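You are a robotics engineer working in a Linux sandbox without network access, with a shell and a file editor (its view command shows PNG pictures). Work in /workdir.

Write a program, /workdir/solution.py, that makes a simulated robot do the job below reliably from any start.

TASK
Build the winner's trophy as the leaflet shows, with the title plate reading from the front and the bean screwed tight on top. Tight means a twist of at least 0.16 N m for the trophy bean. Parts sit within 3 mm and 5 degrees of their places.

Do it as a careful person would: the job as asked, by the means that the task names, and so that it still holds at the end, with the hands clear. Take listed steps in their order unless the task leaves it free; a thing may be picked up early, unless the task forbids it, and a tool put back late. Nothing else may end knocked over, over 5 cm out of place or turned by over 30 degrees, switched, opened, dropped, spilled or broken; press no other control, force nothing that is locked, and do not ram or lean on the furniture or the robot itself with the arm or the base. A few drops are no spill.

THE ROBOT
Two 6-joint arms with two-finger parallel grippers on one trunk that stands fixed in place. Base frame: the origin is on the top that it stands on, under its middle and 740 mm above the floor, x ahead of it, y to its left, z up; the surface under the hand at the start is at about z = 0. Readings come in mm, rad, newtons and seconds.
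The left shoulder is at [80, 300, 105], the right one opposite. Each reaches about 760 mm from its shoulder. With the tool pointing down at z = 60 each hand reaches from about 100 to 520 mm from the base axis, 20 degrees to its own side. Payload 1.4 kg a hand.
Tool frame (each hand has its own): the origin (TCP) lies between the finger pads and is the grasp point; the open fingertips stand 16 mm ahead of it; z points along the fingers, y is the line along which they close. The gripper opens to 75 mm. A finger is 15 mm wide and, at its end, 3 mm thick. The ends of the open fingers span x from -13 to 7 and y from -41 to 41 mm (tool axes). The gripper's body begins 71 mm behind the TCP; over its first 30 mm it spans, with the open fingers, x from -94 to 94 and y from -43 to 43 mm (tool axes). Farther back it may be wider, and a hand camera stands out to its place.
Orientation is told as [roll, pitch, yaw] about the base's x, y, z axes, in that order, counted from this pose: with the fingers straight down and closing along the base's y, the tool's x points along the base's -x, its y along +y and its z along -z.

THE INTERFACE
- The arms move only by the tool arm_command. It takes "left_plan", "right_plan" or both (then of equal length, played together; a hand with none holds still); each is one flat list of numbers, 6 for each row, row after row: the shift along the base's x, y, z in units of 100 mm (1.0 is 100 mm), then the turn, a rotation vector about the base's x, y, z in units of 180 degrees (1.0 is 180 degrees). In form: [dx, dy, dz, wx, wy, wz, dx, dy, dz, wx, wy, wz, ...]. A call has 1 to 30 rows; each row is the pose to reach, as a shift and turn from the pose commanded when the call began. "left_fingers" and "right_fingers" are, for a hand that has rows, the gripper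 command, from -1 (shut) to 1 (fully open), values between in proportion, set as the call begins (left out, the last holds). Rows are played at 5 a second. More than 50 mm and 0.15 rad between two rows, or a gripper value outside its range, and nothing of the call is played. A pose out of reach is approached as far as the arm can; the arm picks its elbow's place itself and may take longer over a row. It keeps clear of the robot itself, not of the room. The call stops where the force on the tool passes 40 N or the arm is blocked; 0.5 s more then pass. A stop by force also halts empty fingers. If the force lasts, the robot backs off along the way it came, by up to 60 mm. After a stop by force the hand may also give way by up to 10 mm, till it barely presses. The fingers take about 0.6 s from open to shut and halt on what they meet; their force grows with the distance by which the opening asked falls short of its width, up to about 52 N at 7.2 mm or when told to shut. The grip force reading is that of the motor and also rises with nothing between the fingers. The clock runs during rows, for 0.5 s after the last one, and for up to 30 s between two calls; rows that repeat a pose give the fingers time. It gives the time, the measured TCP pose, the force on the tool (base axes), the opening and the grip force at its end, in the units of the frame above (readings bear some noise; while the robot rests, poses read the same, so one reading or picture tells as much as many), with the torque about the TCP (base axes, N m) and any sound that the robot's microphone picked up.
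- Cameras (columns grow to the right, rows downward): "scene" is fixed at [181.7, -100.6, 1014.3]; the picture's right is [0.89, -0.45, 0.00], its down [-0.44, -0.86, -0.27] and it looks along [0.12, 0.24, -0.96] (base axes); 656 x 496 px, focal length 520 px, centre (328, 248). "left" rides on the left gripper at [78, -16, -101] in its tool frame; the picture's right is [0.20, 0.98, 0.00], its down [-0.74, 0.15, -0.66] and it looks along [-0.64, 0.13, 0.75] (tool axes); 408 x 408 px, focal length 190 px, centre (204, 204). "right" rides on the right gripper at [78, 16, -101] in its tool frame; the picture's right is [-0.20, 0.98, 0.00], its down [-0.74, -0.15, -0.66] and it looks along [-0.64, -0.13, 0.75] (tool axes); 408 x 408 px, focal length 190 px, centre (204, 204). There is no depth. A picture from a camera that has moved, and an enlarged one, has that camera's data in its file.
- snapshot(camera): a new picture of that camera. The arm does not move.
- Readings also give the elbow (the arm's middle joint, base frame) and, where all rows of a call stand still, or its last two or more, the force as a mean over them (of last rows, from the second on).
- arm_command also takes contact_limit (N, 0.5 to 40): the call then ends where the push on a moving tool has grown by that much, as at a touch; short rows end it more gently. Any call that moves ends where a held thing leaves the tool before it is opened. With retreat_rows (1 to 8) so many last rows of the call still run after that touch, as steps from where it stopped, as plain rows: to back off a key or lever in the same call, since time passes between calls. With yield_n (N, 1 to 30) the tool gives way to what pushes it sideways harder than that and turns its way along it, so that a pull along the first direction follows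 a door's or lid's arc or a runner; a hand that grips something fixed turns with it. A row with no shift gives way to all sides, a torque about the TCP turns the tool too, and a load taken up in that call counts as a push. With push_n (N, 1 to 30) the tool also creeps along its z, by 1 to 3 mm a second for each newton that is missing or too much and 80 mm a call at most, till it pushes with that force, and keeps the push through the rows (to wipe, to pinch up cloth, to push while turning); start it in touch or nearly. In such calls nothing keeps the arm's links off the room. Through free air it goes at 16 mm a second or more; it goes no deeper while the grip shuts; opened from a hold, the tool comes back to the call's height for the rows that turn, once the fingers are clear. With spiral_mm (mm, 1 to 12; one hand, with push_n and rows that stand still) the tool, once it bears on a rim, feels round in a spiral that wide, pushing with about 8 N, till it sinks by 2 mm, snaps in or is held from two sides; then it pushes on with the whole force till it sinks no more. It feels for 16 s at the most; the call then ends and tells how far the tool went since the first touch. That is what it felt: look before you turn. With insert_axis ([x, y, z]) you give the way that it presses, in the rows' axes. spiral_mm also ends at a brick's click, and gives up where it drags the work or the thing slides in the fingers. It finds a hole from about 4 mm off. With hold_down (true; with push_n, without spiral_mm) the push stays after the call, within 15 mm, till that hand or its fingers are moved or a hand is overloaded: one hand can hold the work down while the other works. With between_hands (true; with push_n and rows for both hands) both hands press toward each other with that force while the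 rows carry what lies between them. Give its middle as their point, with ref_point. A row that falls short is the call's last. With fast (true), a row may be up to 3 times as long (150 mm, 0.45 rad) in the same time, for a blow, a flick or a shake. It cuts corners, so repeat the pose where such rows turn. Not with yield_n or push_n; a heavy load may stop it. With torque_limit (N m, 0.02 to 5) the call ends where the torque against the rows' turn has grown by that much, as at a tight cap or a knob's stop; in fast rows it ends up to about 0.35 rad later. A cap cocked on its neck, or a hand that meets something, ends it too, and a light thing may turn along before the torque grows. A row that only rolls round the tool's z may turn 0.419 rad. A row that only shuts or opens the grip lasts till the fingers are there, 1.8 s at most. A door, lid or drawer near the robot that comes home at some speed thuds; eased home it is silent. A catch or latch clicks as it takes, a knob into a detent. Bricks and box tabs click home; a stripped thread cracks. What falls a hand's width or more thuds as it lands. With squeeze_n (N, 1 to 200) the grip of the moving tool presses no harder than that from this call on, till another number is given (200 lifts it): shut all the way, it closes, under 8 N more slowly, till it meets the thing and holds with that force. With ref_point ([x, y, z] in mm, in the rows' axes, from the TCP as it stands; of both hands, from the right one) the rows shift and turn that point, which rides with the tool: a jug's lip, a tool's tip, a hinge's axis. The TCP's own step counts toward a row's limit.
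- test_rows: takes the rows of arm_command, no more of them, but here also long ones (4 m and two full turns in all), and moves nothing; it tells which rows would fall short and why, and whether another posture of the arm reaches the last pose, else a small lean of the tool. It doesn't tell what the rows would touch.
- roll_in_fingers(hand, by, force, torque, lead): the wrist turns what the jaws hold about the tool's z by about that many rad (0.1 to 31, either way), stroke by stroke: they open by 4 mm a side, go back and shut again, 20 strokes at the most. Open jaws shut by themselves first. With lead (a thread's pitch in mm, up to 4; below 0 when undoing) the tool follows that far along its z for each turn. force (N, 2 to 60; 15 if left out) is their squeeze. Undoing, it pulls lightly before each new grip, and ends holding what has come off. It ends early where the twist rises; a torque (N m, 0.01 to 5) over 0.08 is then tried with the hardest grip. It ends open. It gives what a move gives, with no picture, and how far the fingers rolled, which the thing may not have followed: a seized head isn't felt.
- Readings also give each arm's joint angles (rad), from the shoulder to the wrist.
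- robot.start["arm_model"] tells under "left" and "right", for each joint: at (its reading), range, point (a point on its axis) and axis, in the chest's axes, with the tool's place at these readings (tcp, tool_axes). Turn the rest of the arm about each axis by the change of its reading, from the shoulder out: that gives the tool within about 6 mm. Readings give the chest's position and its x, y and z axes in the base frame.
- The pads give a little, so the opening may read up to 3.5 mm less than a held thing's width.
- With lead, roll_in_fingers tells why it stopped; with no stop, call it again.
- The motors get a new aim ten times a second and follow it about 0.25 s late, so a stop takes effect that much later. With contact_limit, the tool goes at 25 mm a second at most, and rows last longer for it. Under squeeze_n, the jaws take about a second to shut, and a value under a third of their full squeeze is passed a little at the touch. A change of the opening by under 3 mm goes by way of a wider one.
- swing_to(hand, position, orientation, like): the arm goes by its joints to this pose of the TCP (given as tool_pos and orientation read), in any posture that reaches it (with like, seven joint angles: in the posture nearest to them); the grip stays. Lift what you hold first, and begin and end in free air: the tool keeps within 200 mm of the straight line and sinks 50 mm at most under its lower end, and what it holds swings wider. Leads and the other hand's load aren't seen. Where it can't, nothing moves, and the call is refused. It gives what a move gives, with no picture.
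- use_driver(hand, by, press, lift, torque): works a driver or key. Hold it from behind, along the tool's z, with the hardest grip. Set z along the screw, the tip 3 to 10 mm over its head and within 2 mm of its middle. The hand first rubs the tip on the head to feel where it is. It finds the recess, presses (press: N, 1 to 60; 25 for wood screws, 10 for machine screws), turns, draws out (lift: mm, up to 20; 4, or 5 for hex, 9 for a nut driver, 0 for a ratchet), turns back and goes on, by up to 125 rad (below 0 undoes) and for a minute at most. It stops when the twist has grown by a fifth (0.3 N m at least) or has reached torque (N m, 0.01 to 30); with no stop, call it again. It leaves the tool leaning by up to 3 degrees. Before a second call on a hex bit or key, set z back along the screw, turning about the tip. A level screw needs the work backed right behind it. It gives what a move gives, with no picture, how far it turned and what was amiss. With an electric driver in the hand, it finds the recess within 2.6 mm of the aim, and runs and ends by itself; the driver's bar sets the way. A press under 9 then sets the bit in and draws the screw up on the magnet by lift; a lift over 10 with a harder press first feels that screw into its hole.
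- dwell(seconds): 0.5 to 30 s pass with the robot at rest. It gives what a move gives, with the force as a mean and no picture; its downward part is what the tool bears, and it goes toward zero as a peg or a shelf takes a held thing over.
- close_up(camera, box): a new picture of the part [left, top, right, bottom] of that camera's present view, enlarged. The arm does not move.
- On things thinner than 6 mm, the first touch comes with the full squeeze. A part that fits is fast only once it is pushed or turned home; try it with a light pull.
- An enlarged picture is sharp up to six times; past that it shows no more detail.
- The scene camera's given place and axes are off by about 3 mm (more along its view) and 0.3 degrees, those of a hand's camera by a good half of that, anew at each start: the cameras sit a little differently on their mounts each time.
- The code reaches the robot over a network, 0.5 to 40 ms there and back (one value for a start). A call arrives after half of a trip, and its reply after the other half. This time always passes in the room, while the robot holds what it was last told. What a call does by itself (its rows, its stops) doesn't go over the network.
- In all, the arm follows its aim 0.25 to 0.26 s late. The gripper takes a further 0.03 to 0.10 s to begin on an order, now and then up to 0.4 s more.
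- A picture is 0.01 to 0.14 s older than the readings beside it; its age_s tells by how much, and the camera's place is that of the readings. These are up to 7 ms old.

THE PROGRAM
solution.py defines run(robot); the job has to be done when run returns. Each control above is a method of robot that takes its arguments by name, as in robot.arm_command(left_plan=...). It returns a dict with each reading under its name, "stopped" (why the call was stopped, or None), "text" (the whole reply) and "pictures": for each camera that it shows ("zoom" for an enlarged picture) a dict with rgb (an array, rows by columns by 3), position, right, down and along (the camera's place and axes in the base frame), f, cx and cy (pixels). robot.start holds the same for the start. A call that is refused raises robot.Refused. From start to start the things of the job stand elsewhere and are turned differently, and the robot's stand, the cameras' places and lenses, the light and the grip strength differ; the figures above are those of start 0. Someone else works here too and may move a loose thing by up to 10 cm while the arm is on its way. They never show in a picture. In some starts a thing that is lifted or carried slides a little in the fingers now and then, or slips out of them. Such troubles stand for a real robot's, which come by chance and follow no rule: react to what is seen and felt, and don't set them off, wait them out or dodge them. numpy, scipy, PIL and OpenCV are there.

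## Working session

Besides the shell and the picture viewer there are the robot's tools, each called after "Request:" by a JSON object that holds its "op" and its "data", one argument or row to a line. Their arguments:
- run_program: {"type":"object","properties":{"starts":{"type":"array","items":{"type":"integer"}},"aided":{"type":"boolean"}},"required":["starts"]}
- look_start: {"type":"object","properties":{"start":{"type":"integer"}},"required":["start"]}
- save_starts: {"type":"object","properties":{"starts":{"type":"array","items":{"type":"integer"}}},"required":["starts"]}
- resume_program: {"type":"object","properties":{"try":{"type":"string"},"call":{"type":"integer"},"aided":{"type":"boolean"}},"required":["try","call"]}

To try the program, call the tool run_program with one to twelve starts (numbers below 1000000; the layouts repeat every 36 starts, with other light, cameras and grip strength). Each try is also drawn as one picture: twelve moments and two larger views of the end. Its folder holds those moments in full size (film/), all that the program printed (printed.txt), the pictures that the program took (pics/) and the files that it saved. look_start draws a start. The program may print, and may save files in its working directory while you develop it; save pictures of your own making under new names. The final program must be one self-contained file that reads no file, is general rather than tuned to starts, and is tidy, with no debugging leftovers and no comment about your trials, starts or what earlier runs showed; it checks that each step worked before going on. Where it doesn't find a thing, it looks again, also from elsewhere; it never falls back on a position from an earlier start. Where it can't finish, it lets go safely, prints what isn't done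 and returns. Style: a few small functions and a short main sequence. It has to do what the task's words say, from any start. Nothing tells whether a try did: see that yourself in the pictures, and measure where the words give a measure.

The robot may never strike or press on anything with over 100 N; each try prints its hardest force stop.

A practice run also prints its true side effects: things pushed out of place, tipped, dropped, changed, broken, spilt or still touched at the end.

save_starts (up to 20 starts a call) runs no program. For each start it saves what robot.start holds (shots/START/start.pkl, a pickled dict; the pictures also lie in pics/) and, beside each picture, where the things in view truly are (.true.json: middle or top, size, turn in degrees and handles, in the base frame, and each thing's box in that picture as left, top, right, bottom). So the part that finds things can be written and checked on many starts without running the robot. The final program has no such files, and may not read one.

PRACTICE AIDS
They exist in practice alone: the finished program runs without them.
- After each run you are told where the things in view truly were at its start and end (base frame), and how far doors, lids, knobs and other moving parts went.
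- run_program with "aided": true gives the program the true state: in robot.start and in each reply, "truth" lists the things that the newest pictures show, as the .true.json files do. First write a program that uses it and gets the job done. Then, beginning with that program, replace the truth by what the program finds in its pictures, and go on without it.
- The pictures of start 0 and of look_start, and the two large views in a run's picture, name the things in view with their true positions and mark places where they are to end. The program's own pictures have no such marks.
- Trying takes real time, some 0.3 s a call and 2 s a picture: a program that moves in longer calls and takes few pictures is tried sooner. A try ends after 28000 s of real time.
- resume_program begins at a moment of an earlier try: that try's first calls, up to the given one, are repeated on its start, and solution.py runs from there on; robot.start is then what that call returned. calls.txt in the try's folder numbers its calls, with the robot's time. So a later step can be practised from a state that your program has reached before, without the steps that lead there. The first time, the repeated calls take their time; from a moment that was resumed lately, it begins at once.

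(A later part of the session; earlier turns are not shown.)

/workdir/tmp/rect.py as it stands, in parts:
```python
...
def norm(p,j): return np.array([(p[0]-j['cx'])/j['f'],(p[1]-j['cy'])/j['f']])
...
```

View /workdir/tmp/leaf.png

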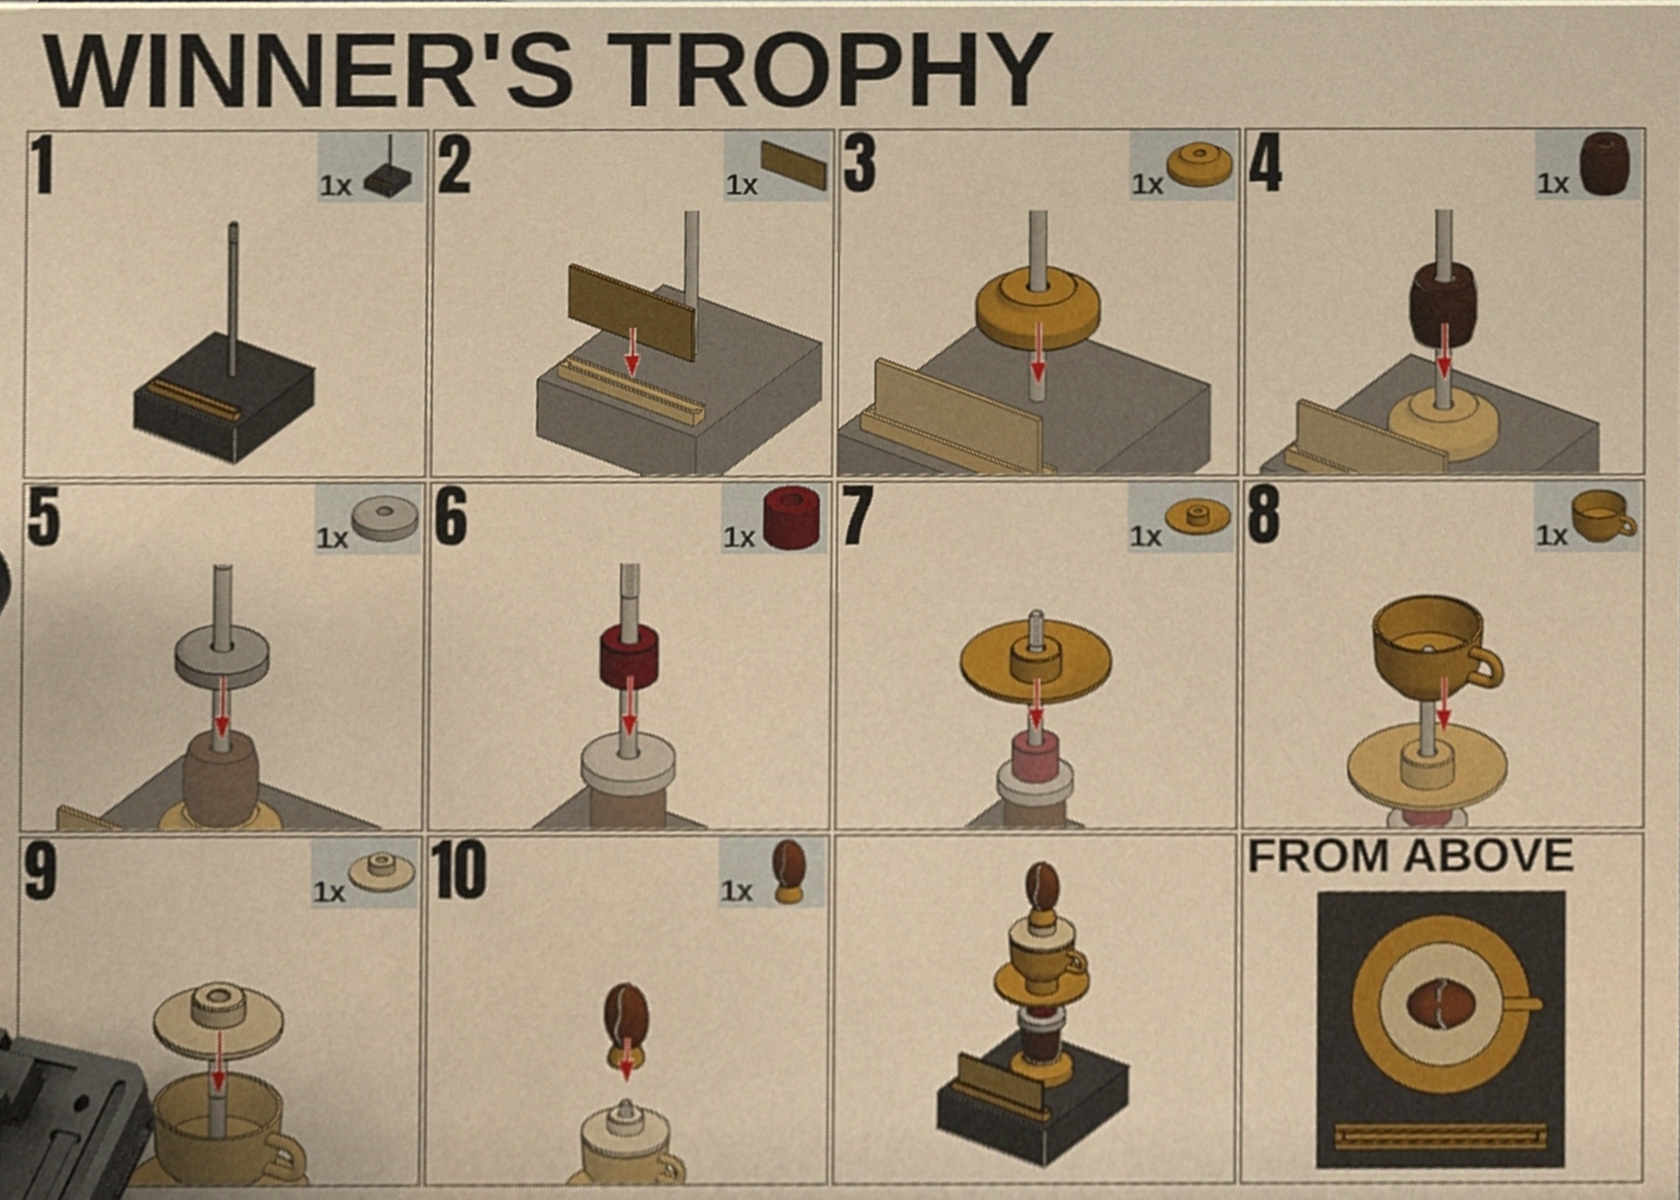

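```bash
cd /workdir; cat > tmp/all.py <<'EOF'
import cv2, json, numpy as np, pickle
rows=[]
for s in range(36):
    T={}
    for c in ('scene','left','right'):
        for t in json.load(open(f'shots/{s}/pics/000_{c}.true.json'))['things']: T[t['name']]=t
    st=pickle.load(open(f'shots/{s}/start.pkl','rb'))
    p=st['pictures']['scene']
    print(s,'cam',p['position'],p['f'],' '.join(f"{k.split()[-1]}({t['centre'][0]:.0f},{t['centre'][1]:.0f},{t['yaw']:.0f})" for k,t in T.items()), len(T))
    rows.append(T)
for k in rows[0]:
    print(k,set(tuple(T[k]['size'])+(T[k]['tilt'],)+tuple(T[k]['foot_top_z']) for T in rows if k in T))
print(set(k for T in rows for k in T))
ims=[pickle.load(open(f'shots/{s}/start.pkl','rb'))['pictures']['scene']['rgb'][...,::-1] for s in range(36)]
for k in range(4):
    cv2.imwrite(f'tmp/mont{k}.png',np.vstack([np.hstack(ims[9*k+3*r:9*k+3*r+3]) for r in range(3)]))
EOF
python3 tmp/all.py
```

```text
0 cam [ 181.7 -100.6 1014.3] 519.5 plate(432,252,-61) foot(237,-98,-177) column(338,414,112) collar(423,-18,132) stem(345,147,-50) saucer(133,-138,-102) cup(236,219,79) lid(344,-103,103) bean(289,-239,-129) rest(432,252,-61) plinth(290,50,-90) leaflet(648,135,-81) 12
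1 cam [ 107.1 -238.  1142.6] 509.1 plate(346,14,-66) column(482,4,86) collar(305,-622,0) stem(405,162,134) saucer(178,20,-12) cup(131,160,-6) lid(417,-221,16) bean(294,-537,-43) plinth(290,-150,-90) leaflet(653,-179,-86) rest(346,14,-66) 11
2 cam [  84.9  169.8 1081.6] 552.0 plate(425,269,-95) foot(156,-133,62) column(218,164,35) collar(457,157,-154) stem(330,168,133) saucer(107,98,39) cup(307,484,-152) lid(279,-274,108) bean(302,-202,-110) rest(425,269,-95) plinth(290,50,-90) leaflet(621,-38,-89) 12
3 cam [-139.7  549.   770.5] 681.4 plate(308,39,-123) foot(378,-636,-132) column(391,-12,107) collar(408,-465,53) stem(440,225,95) saucer(128,-173,-106) cup(125,58,123) lid(268,-334,-112) bean(479,-324,44) plinth(290,-150,-90) rest(308,39,-123) leaflet(643,-96,-90) 12
4 cam [  57.5   24.2 1015.3] 617.1 plate(368,276,-95) foot(474,-68,172) column(300,223,-68) collar(379,-88,57) stem(421,87,166) saucer(354,-346,-143) cup(502,201,-106) lid(260,-143,-75) bean(409,-247,-104) rest(368,276,-95) plinth(290,50,-90) leaflet(663,-30,-88) 12
5 cam [  -5.3 -111.6 1080.7] 559.1 plate(322,89,-70) foot(370,-290,-131) column(149,-64,135) collar(182,-221,-27) stem(381,219,-61) saucer(204,-496,-27) cup(219,245,21) lid(354,-174,-134) bean(450,-201,11) rest(322,89,-70) plinth(290,-50,-90) leaflet(611,-3,-92) 12
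6 cam [  39.3  361.4 1184. ] 417.3 plate(389,438,-118) foot(32,136,69) column(59,589,73) collar(223,95,-67) stem(441,318,-38) saucer(428,95,110) cup(438,599,-137) lid(242,-264,167) bean(348,-52,92) plinth(291,250,-89) rest(389,438,-118) leaflet(668,174,-92) 12
7 cam [  -3.2   80.  1050.2] 543.1 plate(377,216,-114) foot(176,-218,23) column(127,-123,46) collar(438,-124,-103) stem(227,171,-156) saucer(142,-15,-56) cup(430,41,-57) lid(157,-496,-1) bean(333,-289,165) rest(377,216,-114) plinth(290,0,-90) leaflet(635,0,-90) 12
8 cam [  77.6 -207.6 1038.1] 493.6 plate(342,164,-79) foot(432,-289,-105) column(358,337,-176) collar(407,-9,-25) stem(135,89,-26) saucer(444,-124,40) cup(465,271,72) lid(214,-210,4) rest(342,164,-79) plinth(290,-50,-90) leaflet(643,-57,-96) 11
9 cam [  55.4  -16.3 1078.1] 680.7 plate(261,313,-94) foot(60,-145,178) column(369,70,-135) collar(348,-223,-21) stem(403,273,163) saucer(22,117,-148) cup(387,368,-124) lid(309,-377,89) bean(429,-203,-174) rest(261,313,-94) plinth(240,100,-90) leaflet(594,94,-79) 12
10 cam [  28.6 -138.1 1087.6] 471.3 plate(286,236,-69) foot(387,-80,0) column(255,359,-72) collar(183,108,-8) stem(263,107,34) saucer(153,-145,67) cup(394,77,-126) lid(111,-435,163) bean(284,-274,-43) rest(286,236,-69) leaflet(617,89,-91) plinth(240,0,-90) 12
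11 cam [  49.8 -445.3 1037. ] 541.7 plate(221,-8,-121) foot(285,-512,-106) column(333,29,75) collar(451,-288,1) stem(135,199,-53) saucer(363,-234,-176) cup(325,-53,176) lid(247,-380,170) bean(321,-333,29) plinth(240,-200,-90) leaflet(617,-278,-92) rest(221,-8,-121) 12
12 cam [ -11.4   31.  1153.1] 492.5 plate(286,269,-66) foot(310,-195,-71) column(91,70,148) collar(356,-330,129) stem(464,499,104) saucer(449,107,162) cup(225,441,114) lid(509,-149,-44) bean(222,-349,-118) rest(286,269,-66) plinth(290,100,-90) leaflet(640,124,-93) 12
13 cam [  54.1  203.9 1080.5] 460.3 plate(366,266,-104) foot(66,-104,-178) column(207,427,52) collar(458,203,-99) stem(113,151,39) saucer(212,-294,157) cup(499,383,-38) lid(437,-61,-79) bean(301,-334,-114) rest(366,266,-104) plinth(290,50,-90) leaflet(677,120,-91) 12
14 cam [ -51.4 -126.9 1050.6] 586.6 plate(400,223,-107) foot(356,-234,-57) column(393,-84,42) collar(415,121,-31) stem(305,192,91) saucer(157,-87,154) cup(207,181,-4) lid(138,-384,173) bean(256,-132,-24) rest(400,223,-107) plinth(290,50,-90) leaflet(647,107,-94) 12
15 cam [-176.1  -31.1 1366.3] 681.4 plate(449,146,-74) foot(294,-214,-171) column(425,-50,-15) collar(467,-160,-61) stem(135,60,-121) saucer(238,-473,102) cup(302,204,-6) lid(219,-329,-53) bean(380,-224,-169) rest(449,146,-74) plinth(290,-50,-90) leaflet(662,11,-86) 12
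16 cam [  74.9  106.3 1137. ] 418.9 plate(346,247,-87) foot(455,-78,117) column(493,128,18) collar(202,-60,9) stem(502,428,-102) saucer(49,-143,-68) cup(153,47,-172) lid(345,-228,165) bean(372,-373,68) rest(346,247,-87) plinth(290,50,-90) leaflet(650,100,-84) 12
17 cam [-188.2  289.3 1380.4] 681.4 plate(322,212,-61) foot(422,-221,166) column(202,393,-104) collar(196,-120,-76) stem(471,186,14) saucer(293,-239,-46) cup(439,39,-94) lid(144,-232,80) bean(446,-397,16) rest(322,212,-61) leaflet(612,91,-93) plinth(240,0,-90) 12
18 cam [-259.6 -839.5  447.1] 603.9 plate(361,156,-97) foot(223,-456,-156) column(262,224,116) collar(433,27,65) stem(321,375,106) saucer(123,-149,-36) cup(496,251,-7) lid(319,-180,157) bean(163,-527,121) rest(361,156,-97) leaflet(633,-160,-96) plinth(290,-50,-90) 12
19 cam [  91.   165.7 1011.6] 503.1 plate(350,213,-66) foot(201,-209,7) column(406,124,-90) collar(414,-159,60) stem(239,127,127) saucer(403,19,8) cup(206,232,148) lid(357,-360,175) bean(316,-212,-118) rest(350,213,-66) leaflet(603,46,-93) plinth(240,0,-90) 12
20 cam [ -39.8  194.4 1451.8] 681.4 plate(280,-18,-82) foot(281,-419,-125) column(356,9,91) collar(427,-568,105) stem(120,108,-55) saucer(475,-41,71) cup(359,148,168) lid(448,-285,-70) bean(268,-254,35) plinth(290,-150,-90) leaflet(660,-162,-91) rest(280,-18,-82) 12
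21 cam [ 136.1 -359.5 1066.7] 438.2 plate(295,147,-105) foot(280,-497,-167) column(415,-92,145) collar(322,-411,13) stem(312,299,156) saucer(478,18,61) cup(126,113,-92) lid(135,-146,57) bean(408,-314,157) rest(295,147,-105) plinth(290,-50,-90) leaflet(656,-79,-88) 12
22 cam [  79.3  -52.8 1086.3] 483.5 plate(405,350,-76) foot(174,-331,55) column(405,229,43) collar(510,177,-82) saucer(458,-106,-17) cup(271,297,10) lid(59,-170,149) bean(399,-289,75) rest(405,350,-76) plinth(290,150,-90) leaflet(662,96,-91) 11
23 cam [-943.3 1325.6 1550.6] 681.4 plate(336,277,-69) foot(372,-321,-15) column(340,171,146) collar(279,-317,131) stem(491,425,-172) saucer(438,-72,-54) cup(120,99,-149) lid(132,-34,175) bean(295,-131,16) rest(336,277,-69) plinth(290,50,-90) leaflet(643,153,-83) 12
24 cam [  80.9   44.  1048.9] 449.3 plate(322,157,-74) foot(439,-240,-92) column(243,222,-10) collar(448,88,-136) stem(171,192,-86) saucer(127,-39,168) cup(137,74,-153) lid(224,-148,3) bean(274,-223,114) rest(322,157,-74) plinth(290,0,-90) leaflet(637,-62,-84) 12
25 cam [-181.6 -894.4 1553.3] 681.4 plate(297,294,-81) foot(254,-200,174) column(203,202,162) collar(346,-107,-95) stem(357,146,139) saucer(141,-117,-67) cup(205,419,178) lid(170,-413,-94) bean(329,-307,59) rest(297,294,-81) leaflet(539,176,-81) plinth(290,50,-90) 12
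26 cam [-41.2 833.9 988.9] 681.4 plate(254,-20,-83) foot(462,-246,-123) column(84,-147,7) collar(373,-285,172) stem(112,10,-76) saucer(142,-431,73) cup(412,133,33) lid(314,-420,84) bean(233,-281,-56) plinth(290,-150,-90) leaflet(636,-153,-94) rest(254,-20,-83) 12
27 cam [-777.5  929.1 1254.6] 681.4 plate(295,100,-104) foot(257,-327,44) column(420,-168,153) collar(336,-182,130) stem(452,372,27) saucer(95,-106,33) cup(116,16,112) lid(417,-433,156) bean(528,-430,-79) rest(295,100,-104) leaflet(586,-124,-92) plinth(290,-50,-90) 12
28 cam [ 102.3 -187.8 1095. ] 588.1 plate(305,136,-92) foot(254,-420,-21) column(465,46,-124) collar(423,-218,-66) stem(386,353,150) saucer(153,-174,158) cup(222,249,21) lid(498,-315,109) bean(458,-434,63) rest(305,136,-92) plinth(290,-50,-90) leaflet(657,-47,-90) 12
29 cam [  64.9   88.6 1081.1] 525.0 plate(419,374,-110) foot(147,-156,-37) column(166,-19,86) collar(294,-145,65) stem(358,263,97) saucer(309,-40,20) cup(254,498,-45) lid(459,-15,93) bean(257,-295,-126) rest(419,374,-110) plinth(290,150,-90) leaflet(621,114,-86) 12
30 cam [  85.3   80.8 1121.6] 539.4 plate(312,440,-84) foot(140,-62,26) column(235,553,-116) collar(409,228,-178) stem(251,393,97) saucer(101,159,82) cup(380,621,-101) lid(335,-4,-155) bean(271,-226,-4) rest(312,440,-84) plinth(291,250,-89) 11
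31 cam [  72.7  103.3 1143.9] 591.4 plate(300,309,-93) foot(113,-136,-166) column(216,476,-55) collar(434,-360,-150) stem(421,132,-99) saucer(168,-283,99) cup(435,214,-82) lid(351,-141,90) bean(365,-258,20) rest(300,309,-93) plinth(290,50,-90) leaflet(637,9,-90) 12
32 cam [ -64.4 -255.3 1407.2] 681.4 plate(342,143,-115) foot(248,-372,-88) column(208,193,-33) collar(445,0,97) stem(115,33,-153) saucer(371,-244,94) cup(436,289,-17) lid(59,-104,132) bean(354,-443,157) rest(342,143,-115) plinth(290,-50,-90) leaflet(627,-9,-85) 12
33 cam [ 121.   -15.7 1085.1] 395.3 plate(458,99,-73) foot(201,-346,109) column(70,-77,-135) collar(262,124,-172) stem(79,60,60) saucer(260,-158,91) cup(332,214,97) lid(474,-240,5) bean(434,-69,-27) rest(458,99,-73) leaflet(658,-104,-90) plinth(290,0,-90) 12
34 cam [ -52.3  148.7 1034.3] 417.4 plate(306,201,-73) foot(379,-387,-174) column(98,144,45) collar(176,64,-18) stem(257,111,-140) saucer(264,-189,166) cup(512,231,-31) lid(220,-361,-6) bean(367,-235,-65) rest(306,201,-73) leaflet(625,-132,-80) plinth(290,0,-90) 12
35 cam [-293.1 -758.9  386.9] 609.5 plate(322,55,-115) foot(144,-425,63) column(323,180,-66) collar(369,-162,97) stem(248,215,70) saucer(263,-247,168) cup(360,293,-95) lid(373,-246,140) bean(292,-349,130) plinth(240,-100,-90) rest(322,55,-115) leaflet(546,35,-85) 12
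title plate {(90.0, 3.0, 36.0, 0, 8.0, 44.0)}
trophy foot {(56.0, 56.0, 18.0, 0, 0.0, 18.0)}
trophy column {(34.0, 32.0, 34.0, 0, 0.0, 34.0)}
trophy collar {(42.0, 42.0, 12.0, 0, 0.0, 12.0)}
trophy stem {(26.0, 25.0, 20.0, 0, 0.0, 20.0)}
trophy saucer {(84.0, 84.0, 20.0, 0, 0.0, 20.0)}
trophy cup {(78.0, 58.0, 38.0, 0, 0.0, 38.0)}
trophy lid {(58.0, 58.0, 17.0, 0, 0.0, 17.0)}
trophy bean {(31.0, 23.0, 58.0, 0, 0.0, 58.0)}
plate rest {(104.0, 44.0, 17.0, 0, 0.0, 17.0)}
trophy plinth {(116.0, 130.0, 211.0, 0, 0.0, 211.0)}
leaflet {(420.0, 193.0, 265.0, 0, 0.0, 265.0)}
{'plate rest', 'trophy column', 'trophy stem', 'trophy bean', 'trophy saucer', 'trophy cup', 'trophy plinth', 'trophy collar', 'title plate', 'trophy lid', 'leaflet', 'trophy foot'}
```

View /workdir/tmp/mont0.png

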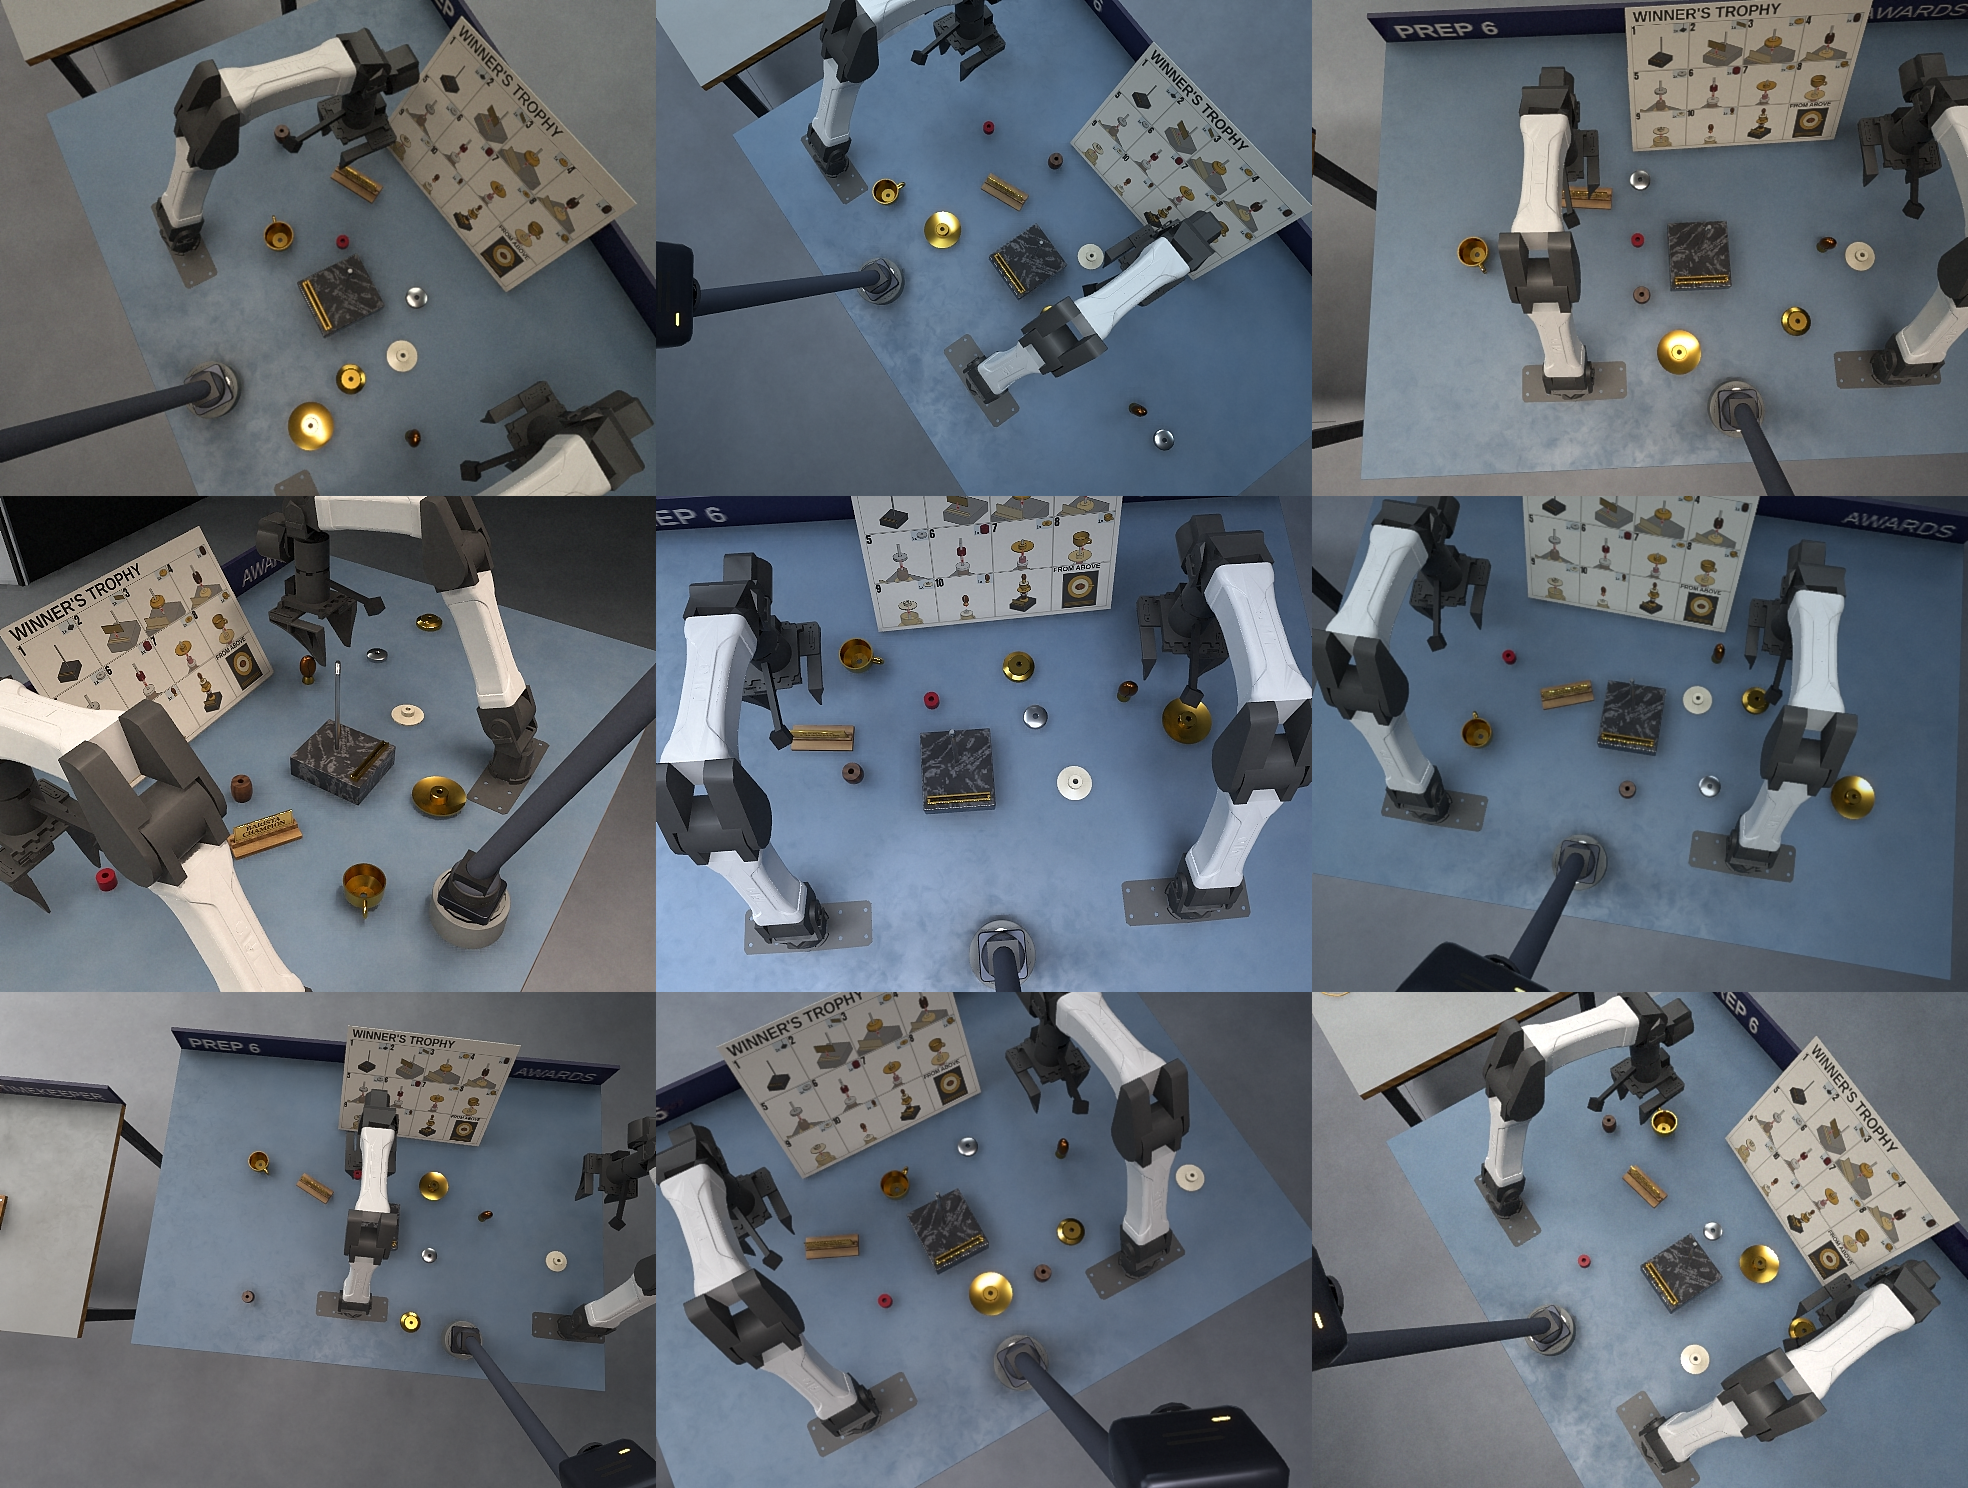

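View /workdir/tmp/mont2.png

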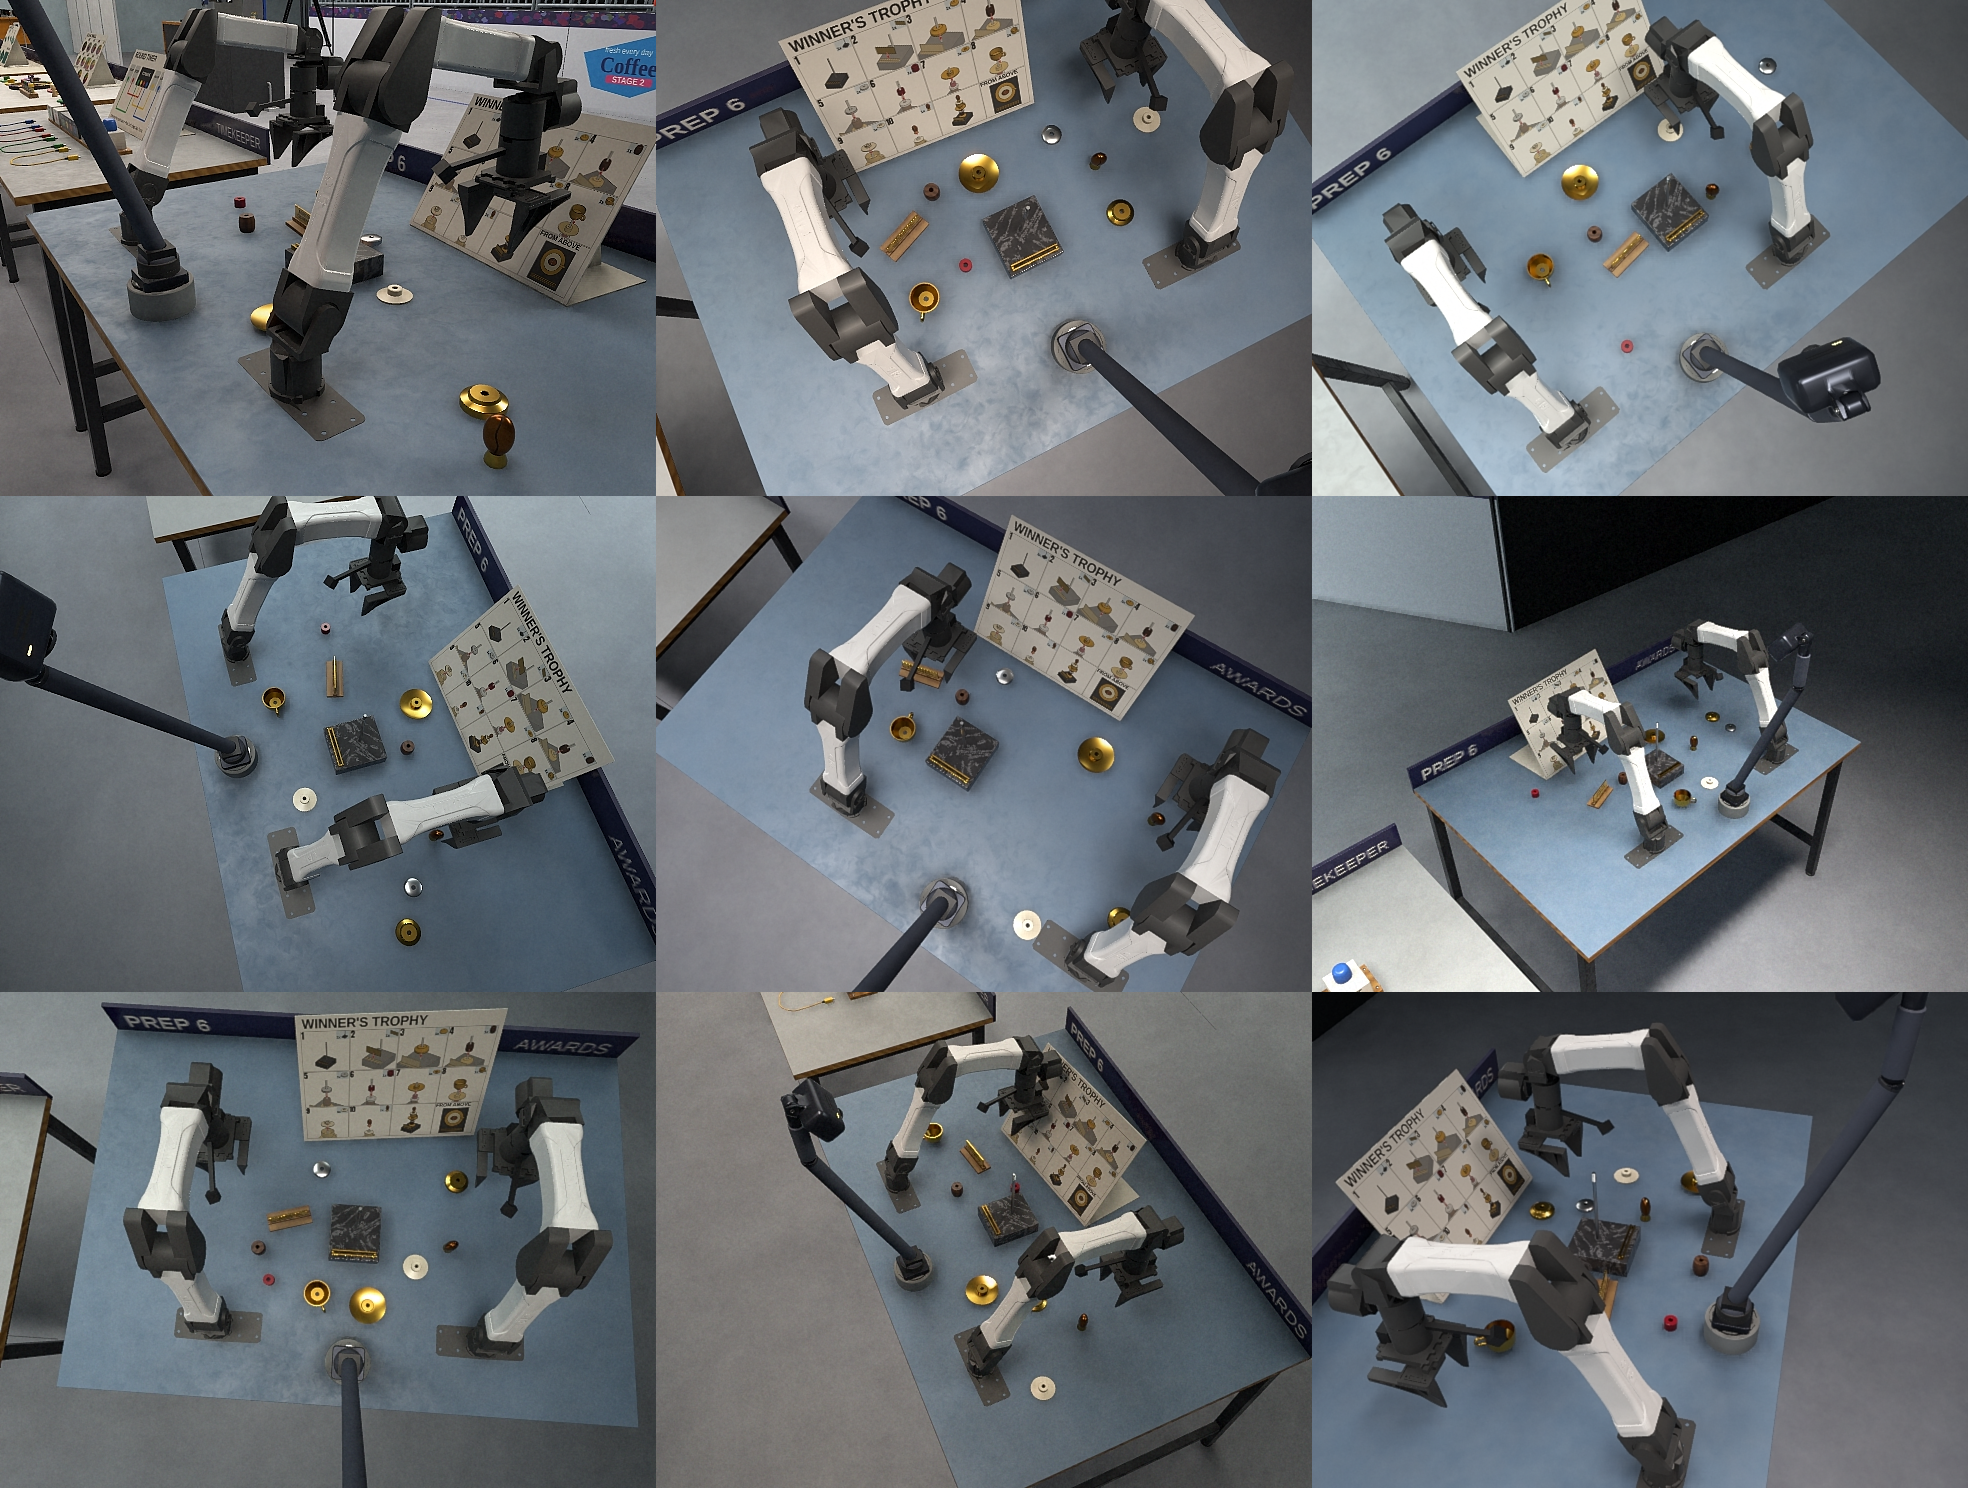

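View /workdir/tmp/mont3.png

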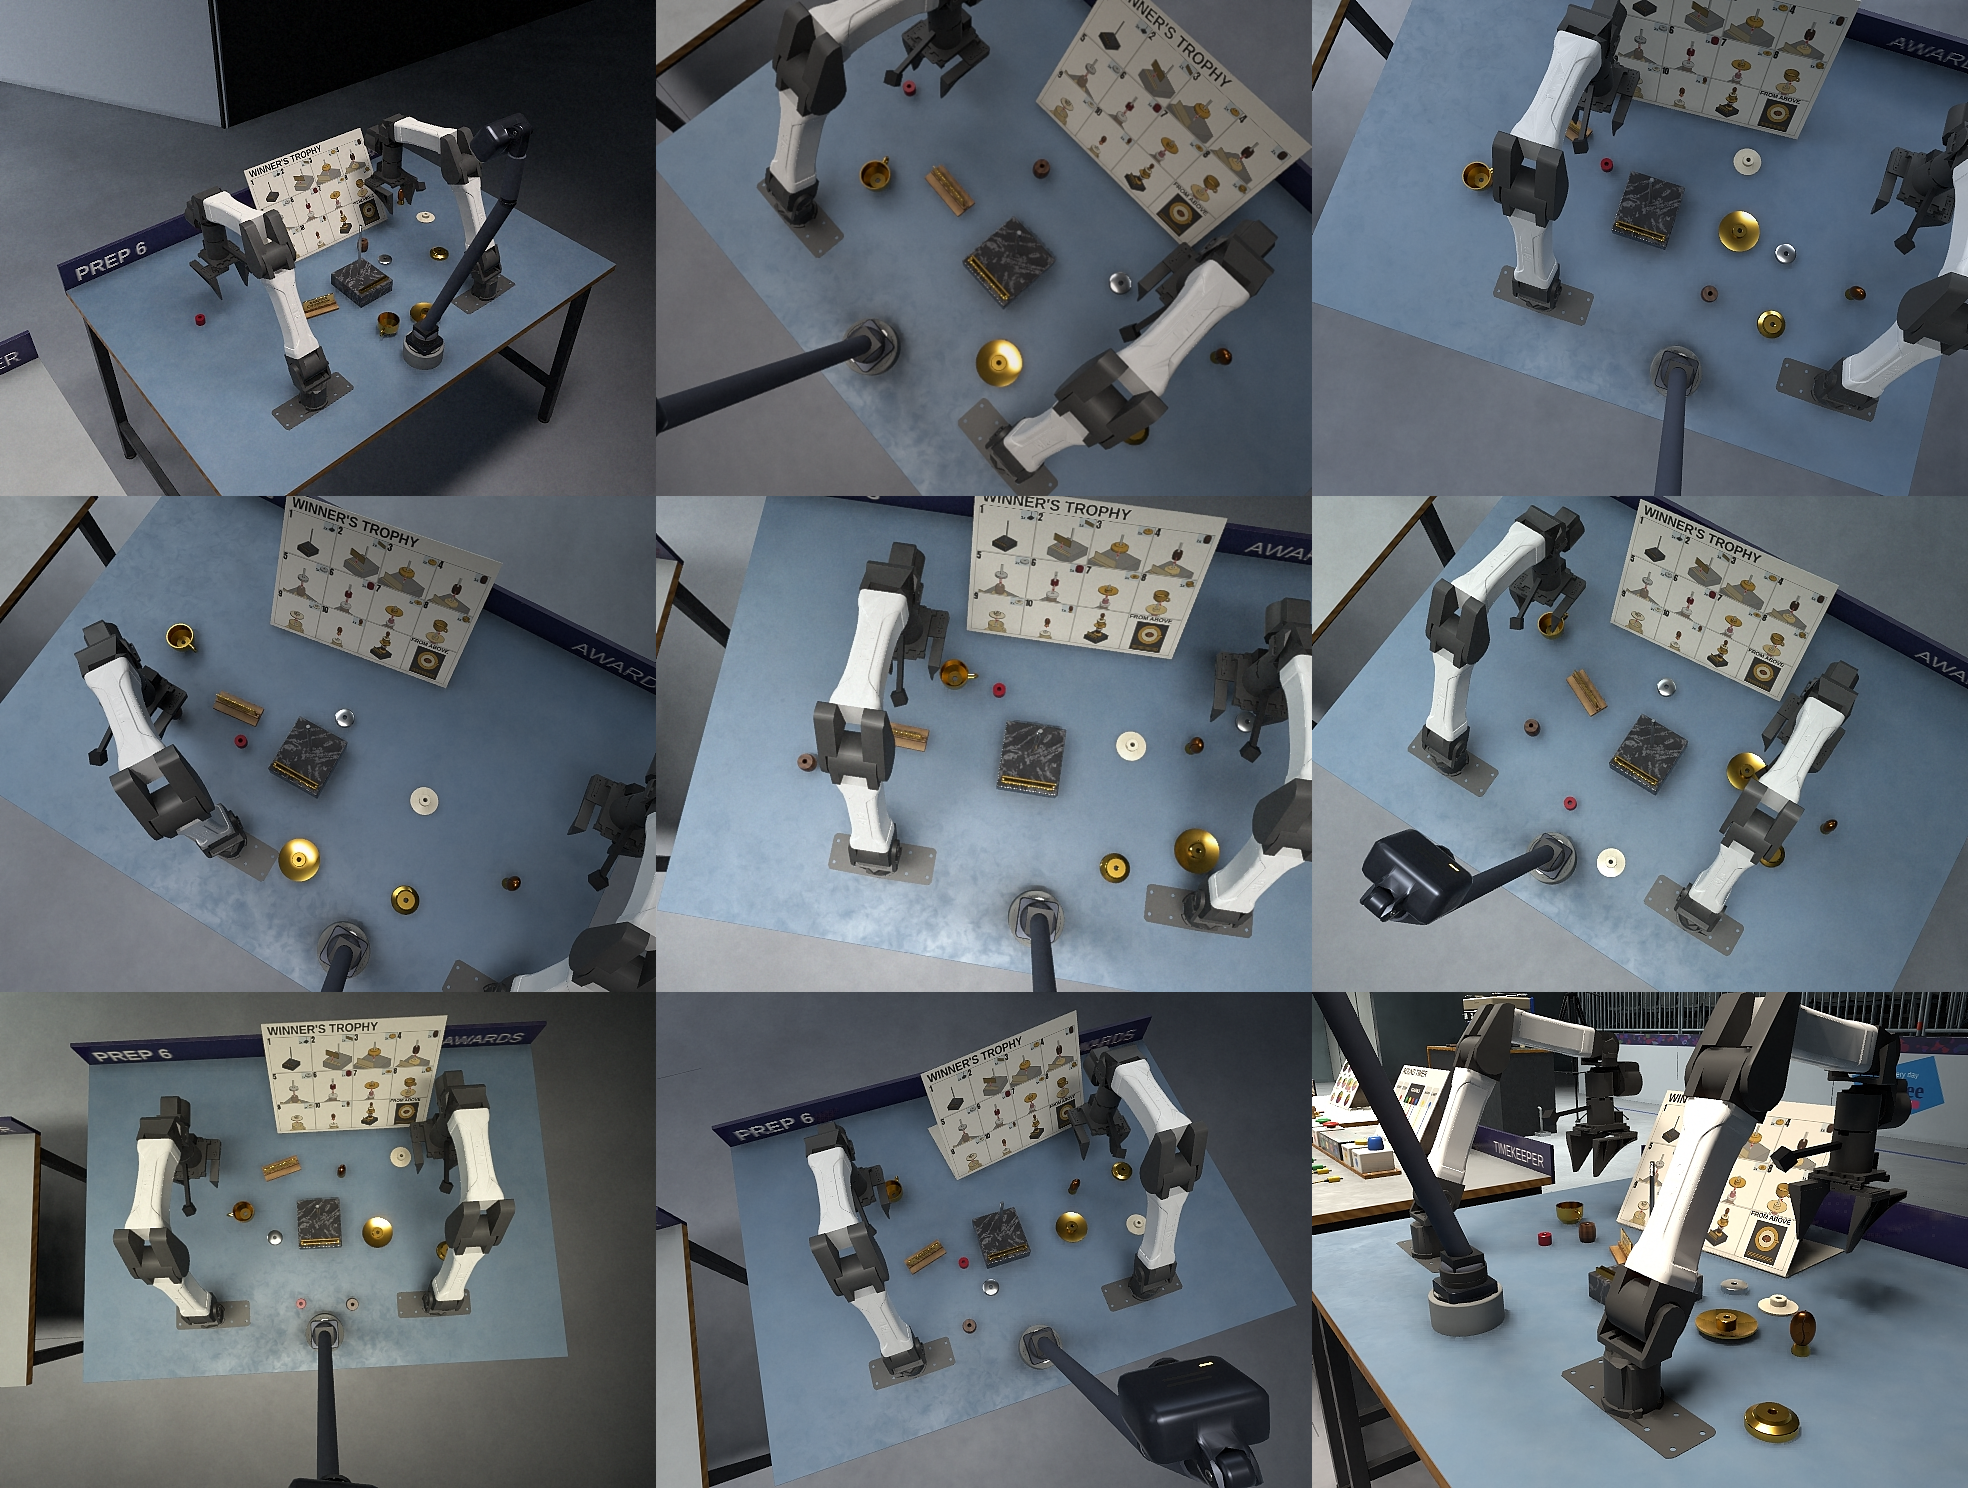

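```bash
cd /workdir; cat > solution.py <<'EOF'
import numpy as np, time
from scipy.spatial.transform import Rotation as Rot
R0=np.diag([-1.,1,-1])
def pose(r,h): return np.array(r[h+'_tool_pos']), Rot.from_euler('xyz',r[h+'_orientation']).as_matrix()@R0
def move(robot,r,h,p,R,**kw):
    p0,Ra=pose(r,h); d=np.array(p)-p0; w=Rot.from_matrix(R@Ra.T).as_rotvec()
    n=int(max(np.linalg.norm(d)/35,np.linalg.norm(w)/0.12))+1
    rows=np.concatenate([np.r_[d/100,w/np.pi]*(i+1)/n for i in range(n)])
    t=time.time()
    r=robot.arm_command(**{h+'_plan':rows.tolist()},**kw)
    print('move',n,time.time()-t,list(r.get('pictures',{})),np.round(pose(r,h)[0]-p,1),np.round(np.degrees(Rot.from_matrix(pose(r,h)[1]@R.T).as_rotvec()),2))
    return r
def proj(c,P):
    q=np.array(P)-c['position']; return np.array([q@c['right'],q@c['down']])/(q@c['along'])*c['f']+[c['cx'],c['cy']]
def run(robot):
    r=robot.start; sc=r['pictures']['scene']
    for yaw in (-56,34,-100):
        R=Rot.from_euler('z',yaw,degrees=True).as_matrix()@R0
        r=move(robot,r,'right',[330,-340,120],R)
        r=move(robot,r,'right',[330,-340,120],R)
        print(r['text'])
        u=proj(sc,[330,-340,200])
        t=time.time()
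        robot.close_up(camera='scene',box=[int(u[0]-110),int(u[1]-85),int(u[0]+110),int(u[1]+85)])
        print(time.time()-t)
    print(r.keys())
    t=robot.test_rows(right_plan=[0,0,1.2,0,0,0]); print(t)
    t=robot.snapshot(camera='left'); print({k:v for k,v in t.items() if k!='pictures'})
    t=robot.dwell(seconds=0.5); print({k:v for k,v in t.items() if k!='pictures'})
EOF
```

```text
(no output)
```

Request:
{"op": "run_program", "data": {
  "starts": [35]
}}

```text
start 35: the program ran to its end; ended at 14 s after 12 calls; force stops 0; side effects: none; picture: runs/005_start35/film.png
truly, at the start (base frame, mm): title plate middle [322.0, 55.0, 26.0], turned -115.0 degrees; trophy foot middle [144.0, -425.0, 9.0], turned 63.0 degrees; trophy column middle [323.0, 180.0, 17.0], turned -66.0 degrees; trophy collar middle [369.0, -162.0, 6.0], turned 97.0 degrees; trophy stem middle [248.0, 215.0, 10.0], turned 70.0 degrees; trophy saucer middle [263.0, -247.0, 10.0], turned 168.0 degrees; trophy cup middle [360.0, 293.0, 19.0], turned -95.0 degrees; trophy lid middle [373.0, -246.0, 9.0], turned 140.0 degrees; trophy bean middle [292.0, -349.0, 29.0], turned 130.0 degrees; trophy plinth middle [240.0, -100.0, 105.0], turned -90.0 degrees; plate rest middle [322.0, 55.0, 9.0], turned -115.0 degrees; leaflet middle [546.0, 35.0, 133.0], turned -85.0 degrees
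truly, at the end (base frame, mm): trophy foot middle [144.0, -425.0, 9.0], turned 63.0 degrees; trophy column middle [323.0, 180.0, 17.0], turned -66.0 degrees; trophy collar middle [369.0, -162.0, 6.0], turned 97.0 degrees; trophy stem middle [248.0, 215.0, 10.0], turned 70.0 degrees; trophy saucer middle [263.0, -247.0, 10.0], turned 168.0 degrees; trophy cup middle [360.0, 293.0, 19.0], turned -95.0 degrees; trophy lid middle [373.0, -246.0, 9.0], turned 140.0 degrees; trophy bean middle [292.0, -349.0, 29.0], turned 130.0 degrees; trophy plinth middle [240.0, -100.0, 105.0], turned -90.0 degrees; plate rest middle [322.0, 55.0, 9.0], turned -115.0 degrees; leaflet middle [546.0, 35.0, 133.0], turned -85.0 degrees
eft_elbow', 'right_tool_pos', 'right_orientation', 'right_contact_force', 'right_moment', 'right_opening', 'right_grip_force', 'right_joint angles', 'right_elbow', "right joints allow a turn about the tool's z of", 'chest position', 'chest axes', 'pictures'])
{'stopped': None, 'text': 'right hand would fall short: row 1 (row 1: joint 4 at its end (1 is at the shoulder); short by 61.0 mm and 0.0 rad; no clear posture reaches the last pose from here; it does with the tool turned by [-0.052, -0.262, 0.0] rad about the base axes)', 'right hand would fall short': 'row 1 (row 1: joint 4 at its end (1 is at the shoulder); short by 61.0 mm and 0.0 rad; no clear posture reaches the last pose from here; it does with the tool turned by [-0.052, -0.262, 0.0] rad about the base axes)', 'pictures': {}}
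{'stopped': None, 'text': 'taken', 'taken': ''}
{'stopped': None, 'text': 'time: 14.0\nleft_tool_pos: [397.5, 294.8, 115.9]\nleft_orientation: [-0.01, 0.01, 0.002]\nleft_contact_force: [0.1, 1.0, -0.2]\nleft_mean force: [0.01, 0.08, -0.22]\nleft_moment: [0.01, 0.02, -0.02]\nleft_opening: 75.0\nleft_grip_force: 0.0\nleft_joint angles: [0.009, 0.438, 0.0, 1.328, 1.386, 1.56, 0.01]\nleft_elbow: [191.9, 299.0, 344.0]\nright_tool_pos: [328.6, -340.4, 120.0]\nright_orientation: [-0.005, -0.002, -1.742]\nright_contact_force: [2.9, -0.6, 0.4]\nright_mean force: [3.34, -0.52, 1.52]\nright_moment: [0.02, 0.07, 0.01]\nright_opening: 75.0\nright_grip_force: 0.0\nright_joint angles: [-0.309, 0.012, 0.0, 1.833, 1.302, 1.574, 1.435]\nright_elbow: [82.1, -307.0, 369.0]\nchest position: [-0.0, 0.1, 105.0]\nchest axes: [[1.0, 0.0, 0.0], [0.0, 1.0, 0.0], [0.0, 0.0, 1.0]]', 'time': 14.0, 'left_tool_pos': [397.5, 294.8, 115.9], 'left_orientation': [-0.01, 0.01, 0.002], 'left_contact_force': [0.1, 1.0, -0.2], 'left_mean force': [0.01, 0.08, -0.22], 'left_moment': [0.01, 0.02, -0.02], 'left_opening': 75.0, 'left_grip_force': 0.0, 'left_joint angles': [0.009, 0.438, 0.0, 1.328, 1.386, 1.56, 0.01], 'left_elbow': [191.9, 299.0, 344.0], 'right_tool_pos': [328.6, -340.4, 120.0], 'right_orientation': [-0.005, -0.002, -1.742], 'right_contact_force': [2.9, -0.6, 0.4], 'right_mean force': [3.34, -0.52, 1.52], 'right_moment': [0.02, 0.07, 0.01], 'right_opening': 75.0, 'right_grip_force': 0.0, 'right_joint angles': [-0.309, 0.012, 0.0, 1.833, 1.302, 1.574, 1.435], 'right_elbow': [82.1, -307.0, 369.0], 'chest position': [-0.0, 0.1, 105.0], 'chest axes': [[1.0, 0.0, 0.0], [0.0, 1.0, 0.0], [0.0, 0.0, 1.0]]}
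```

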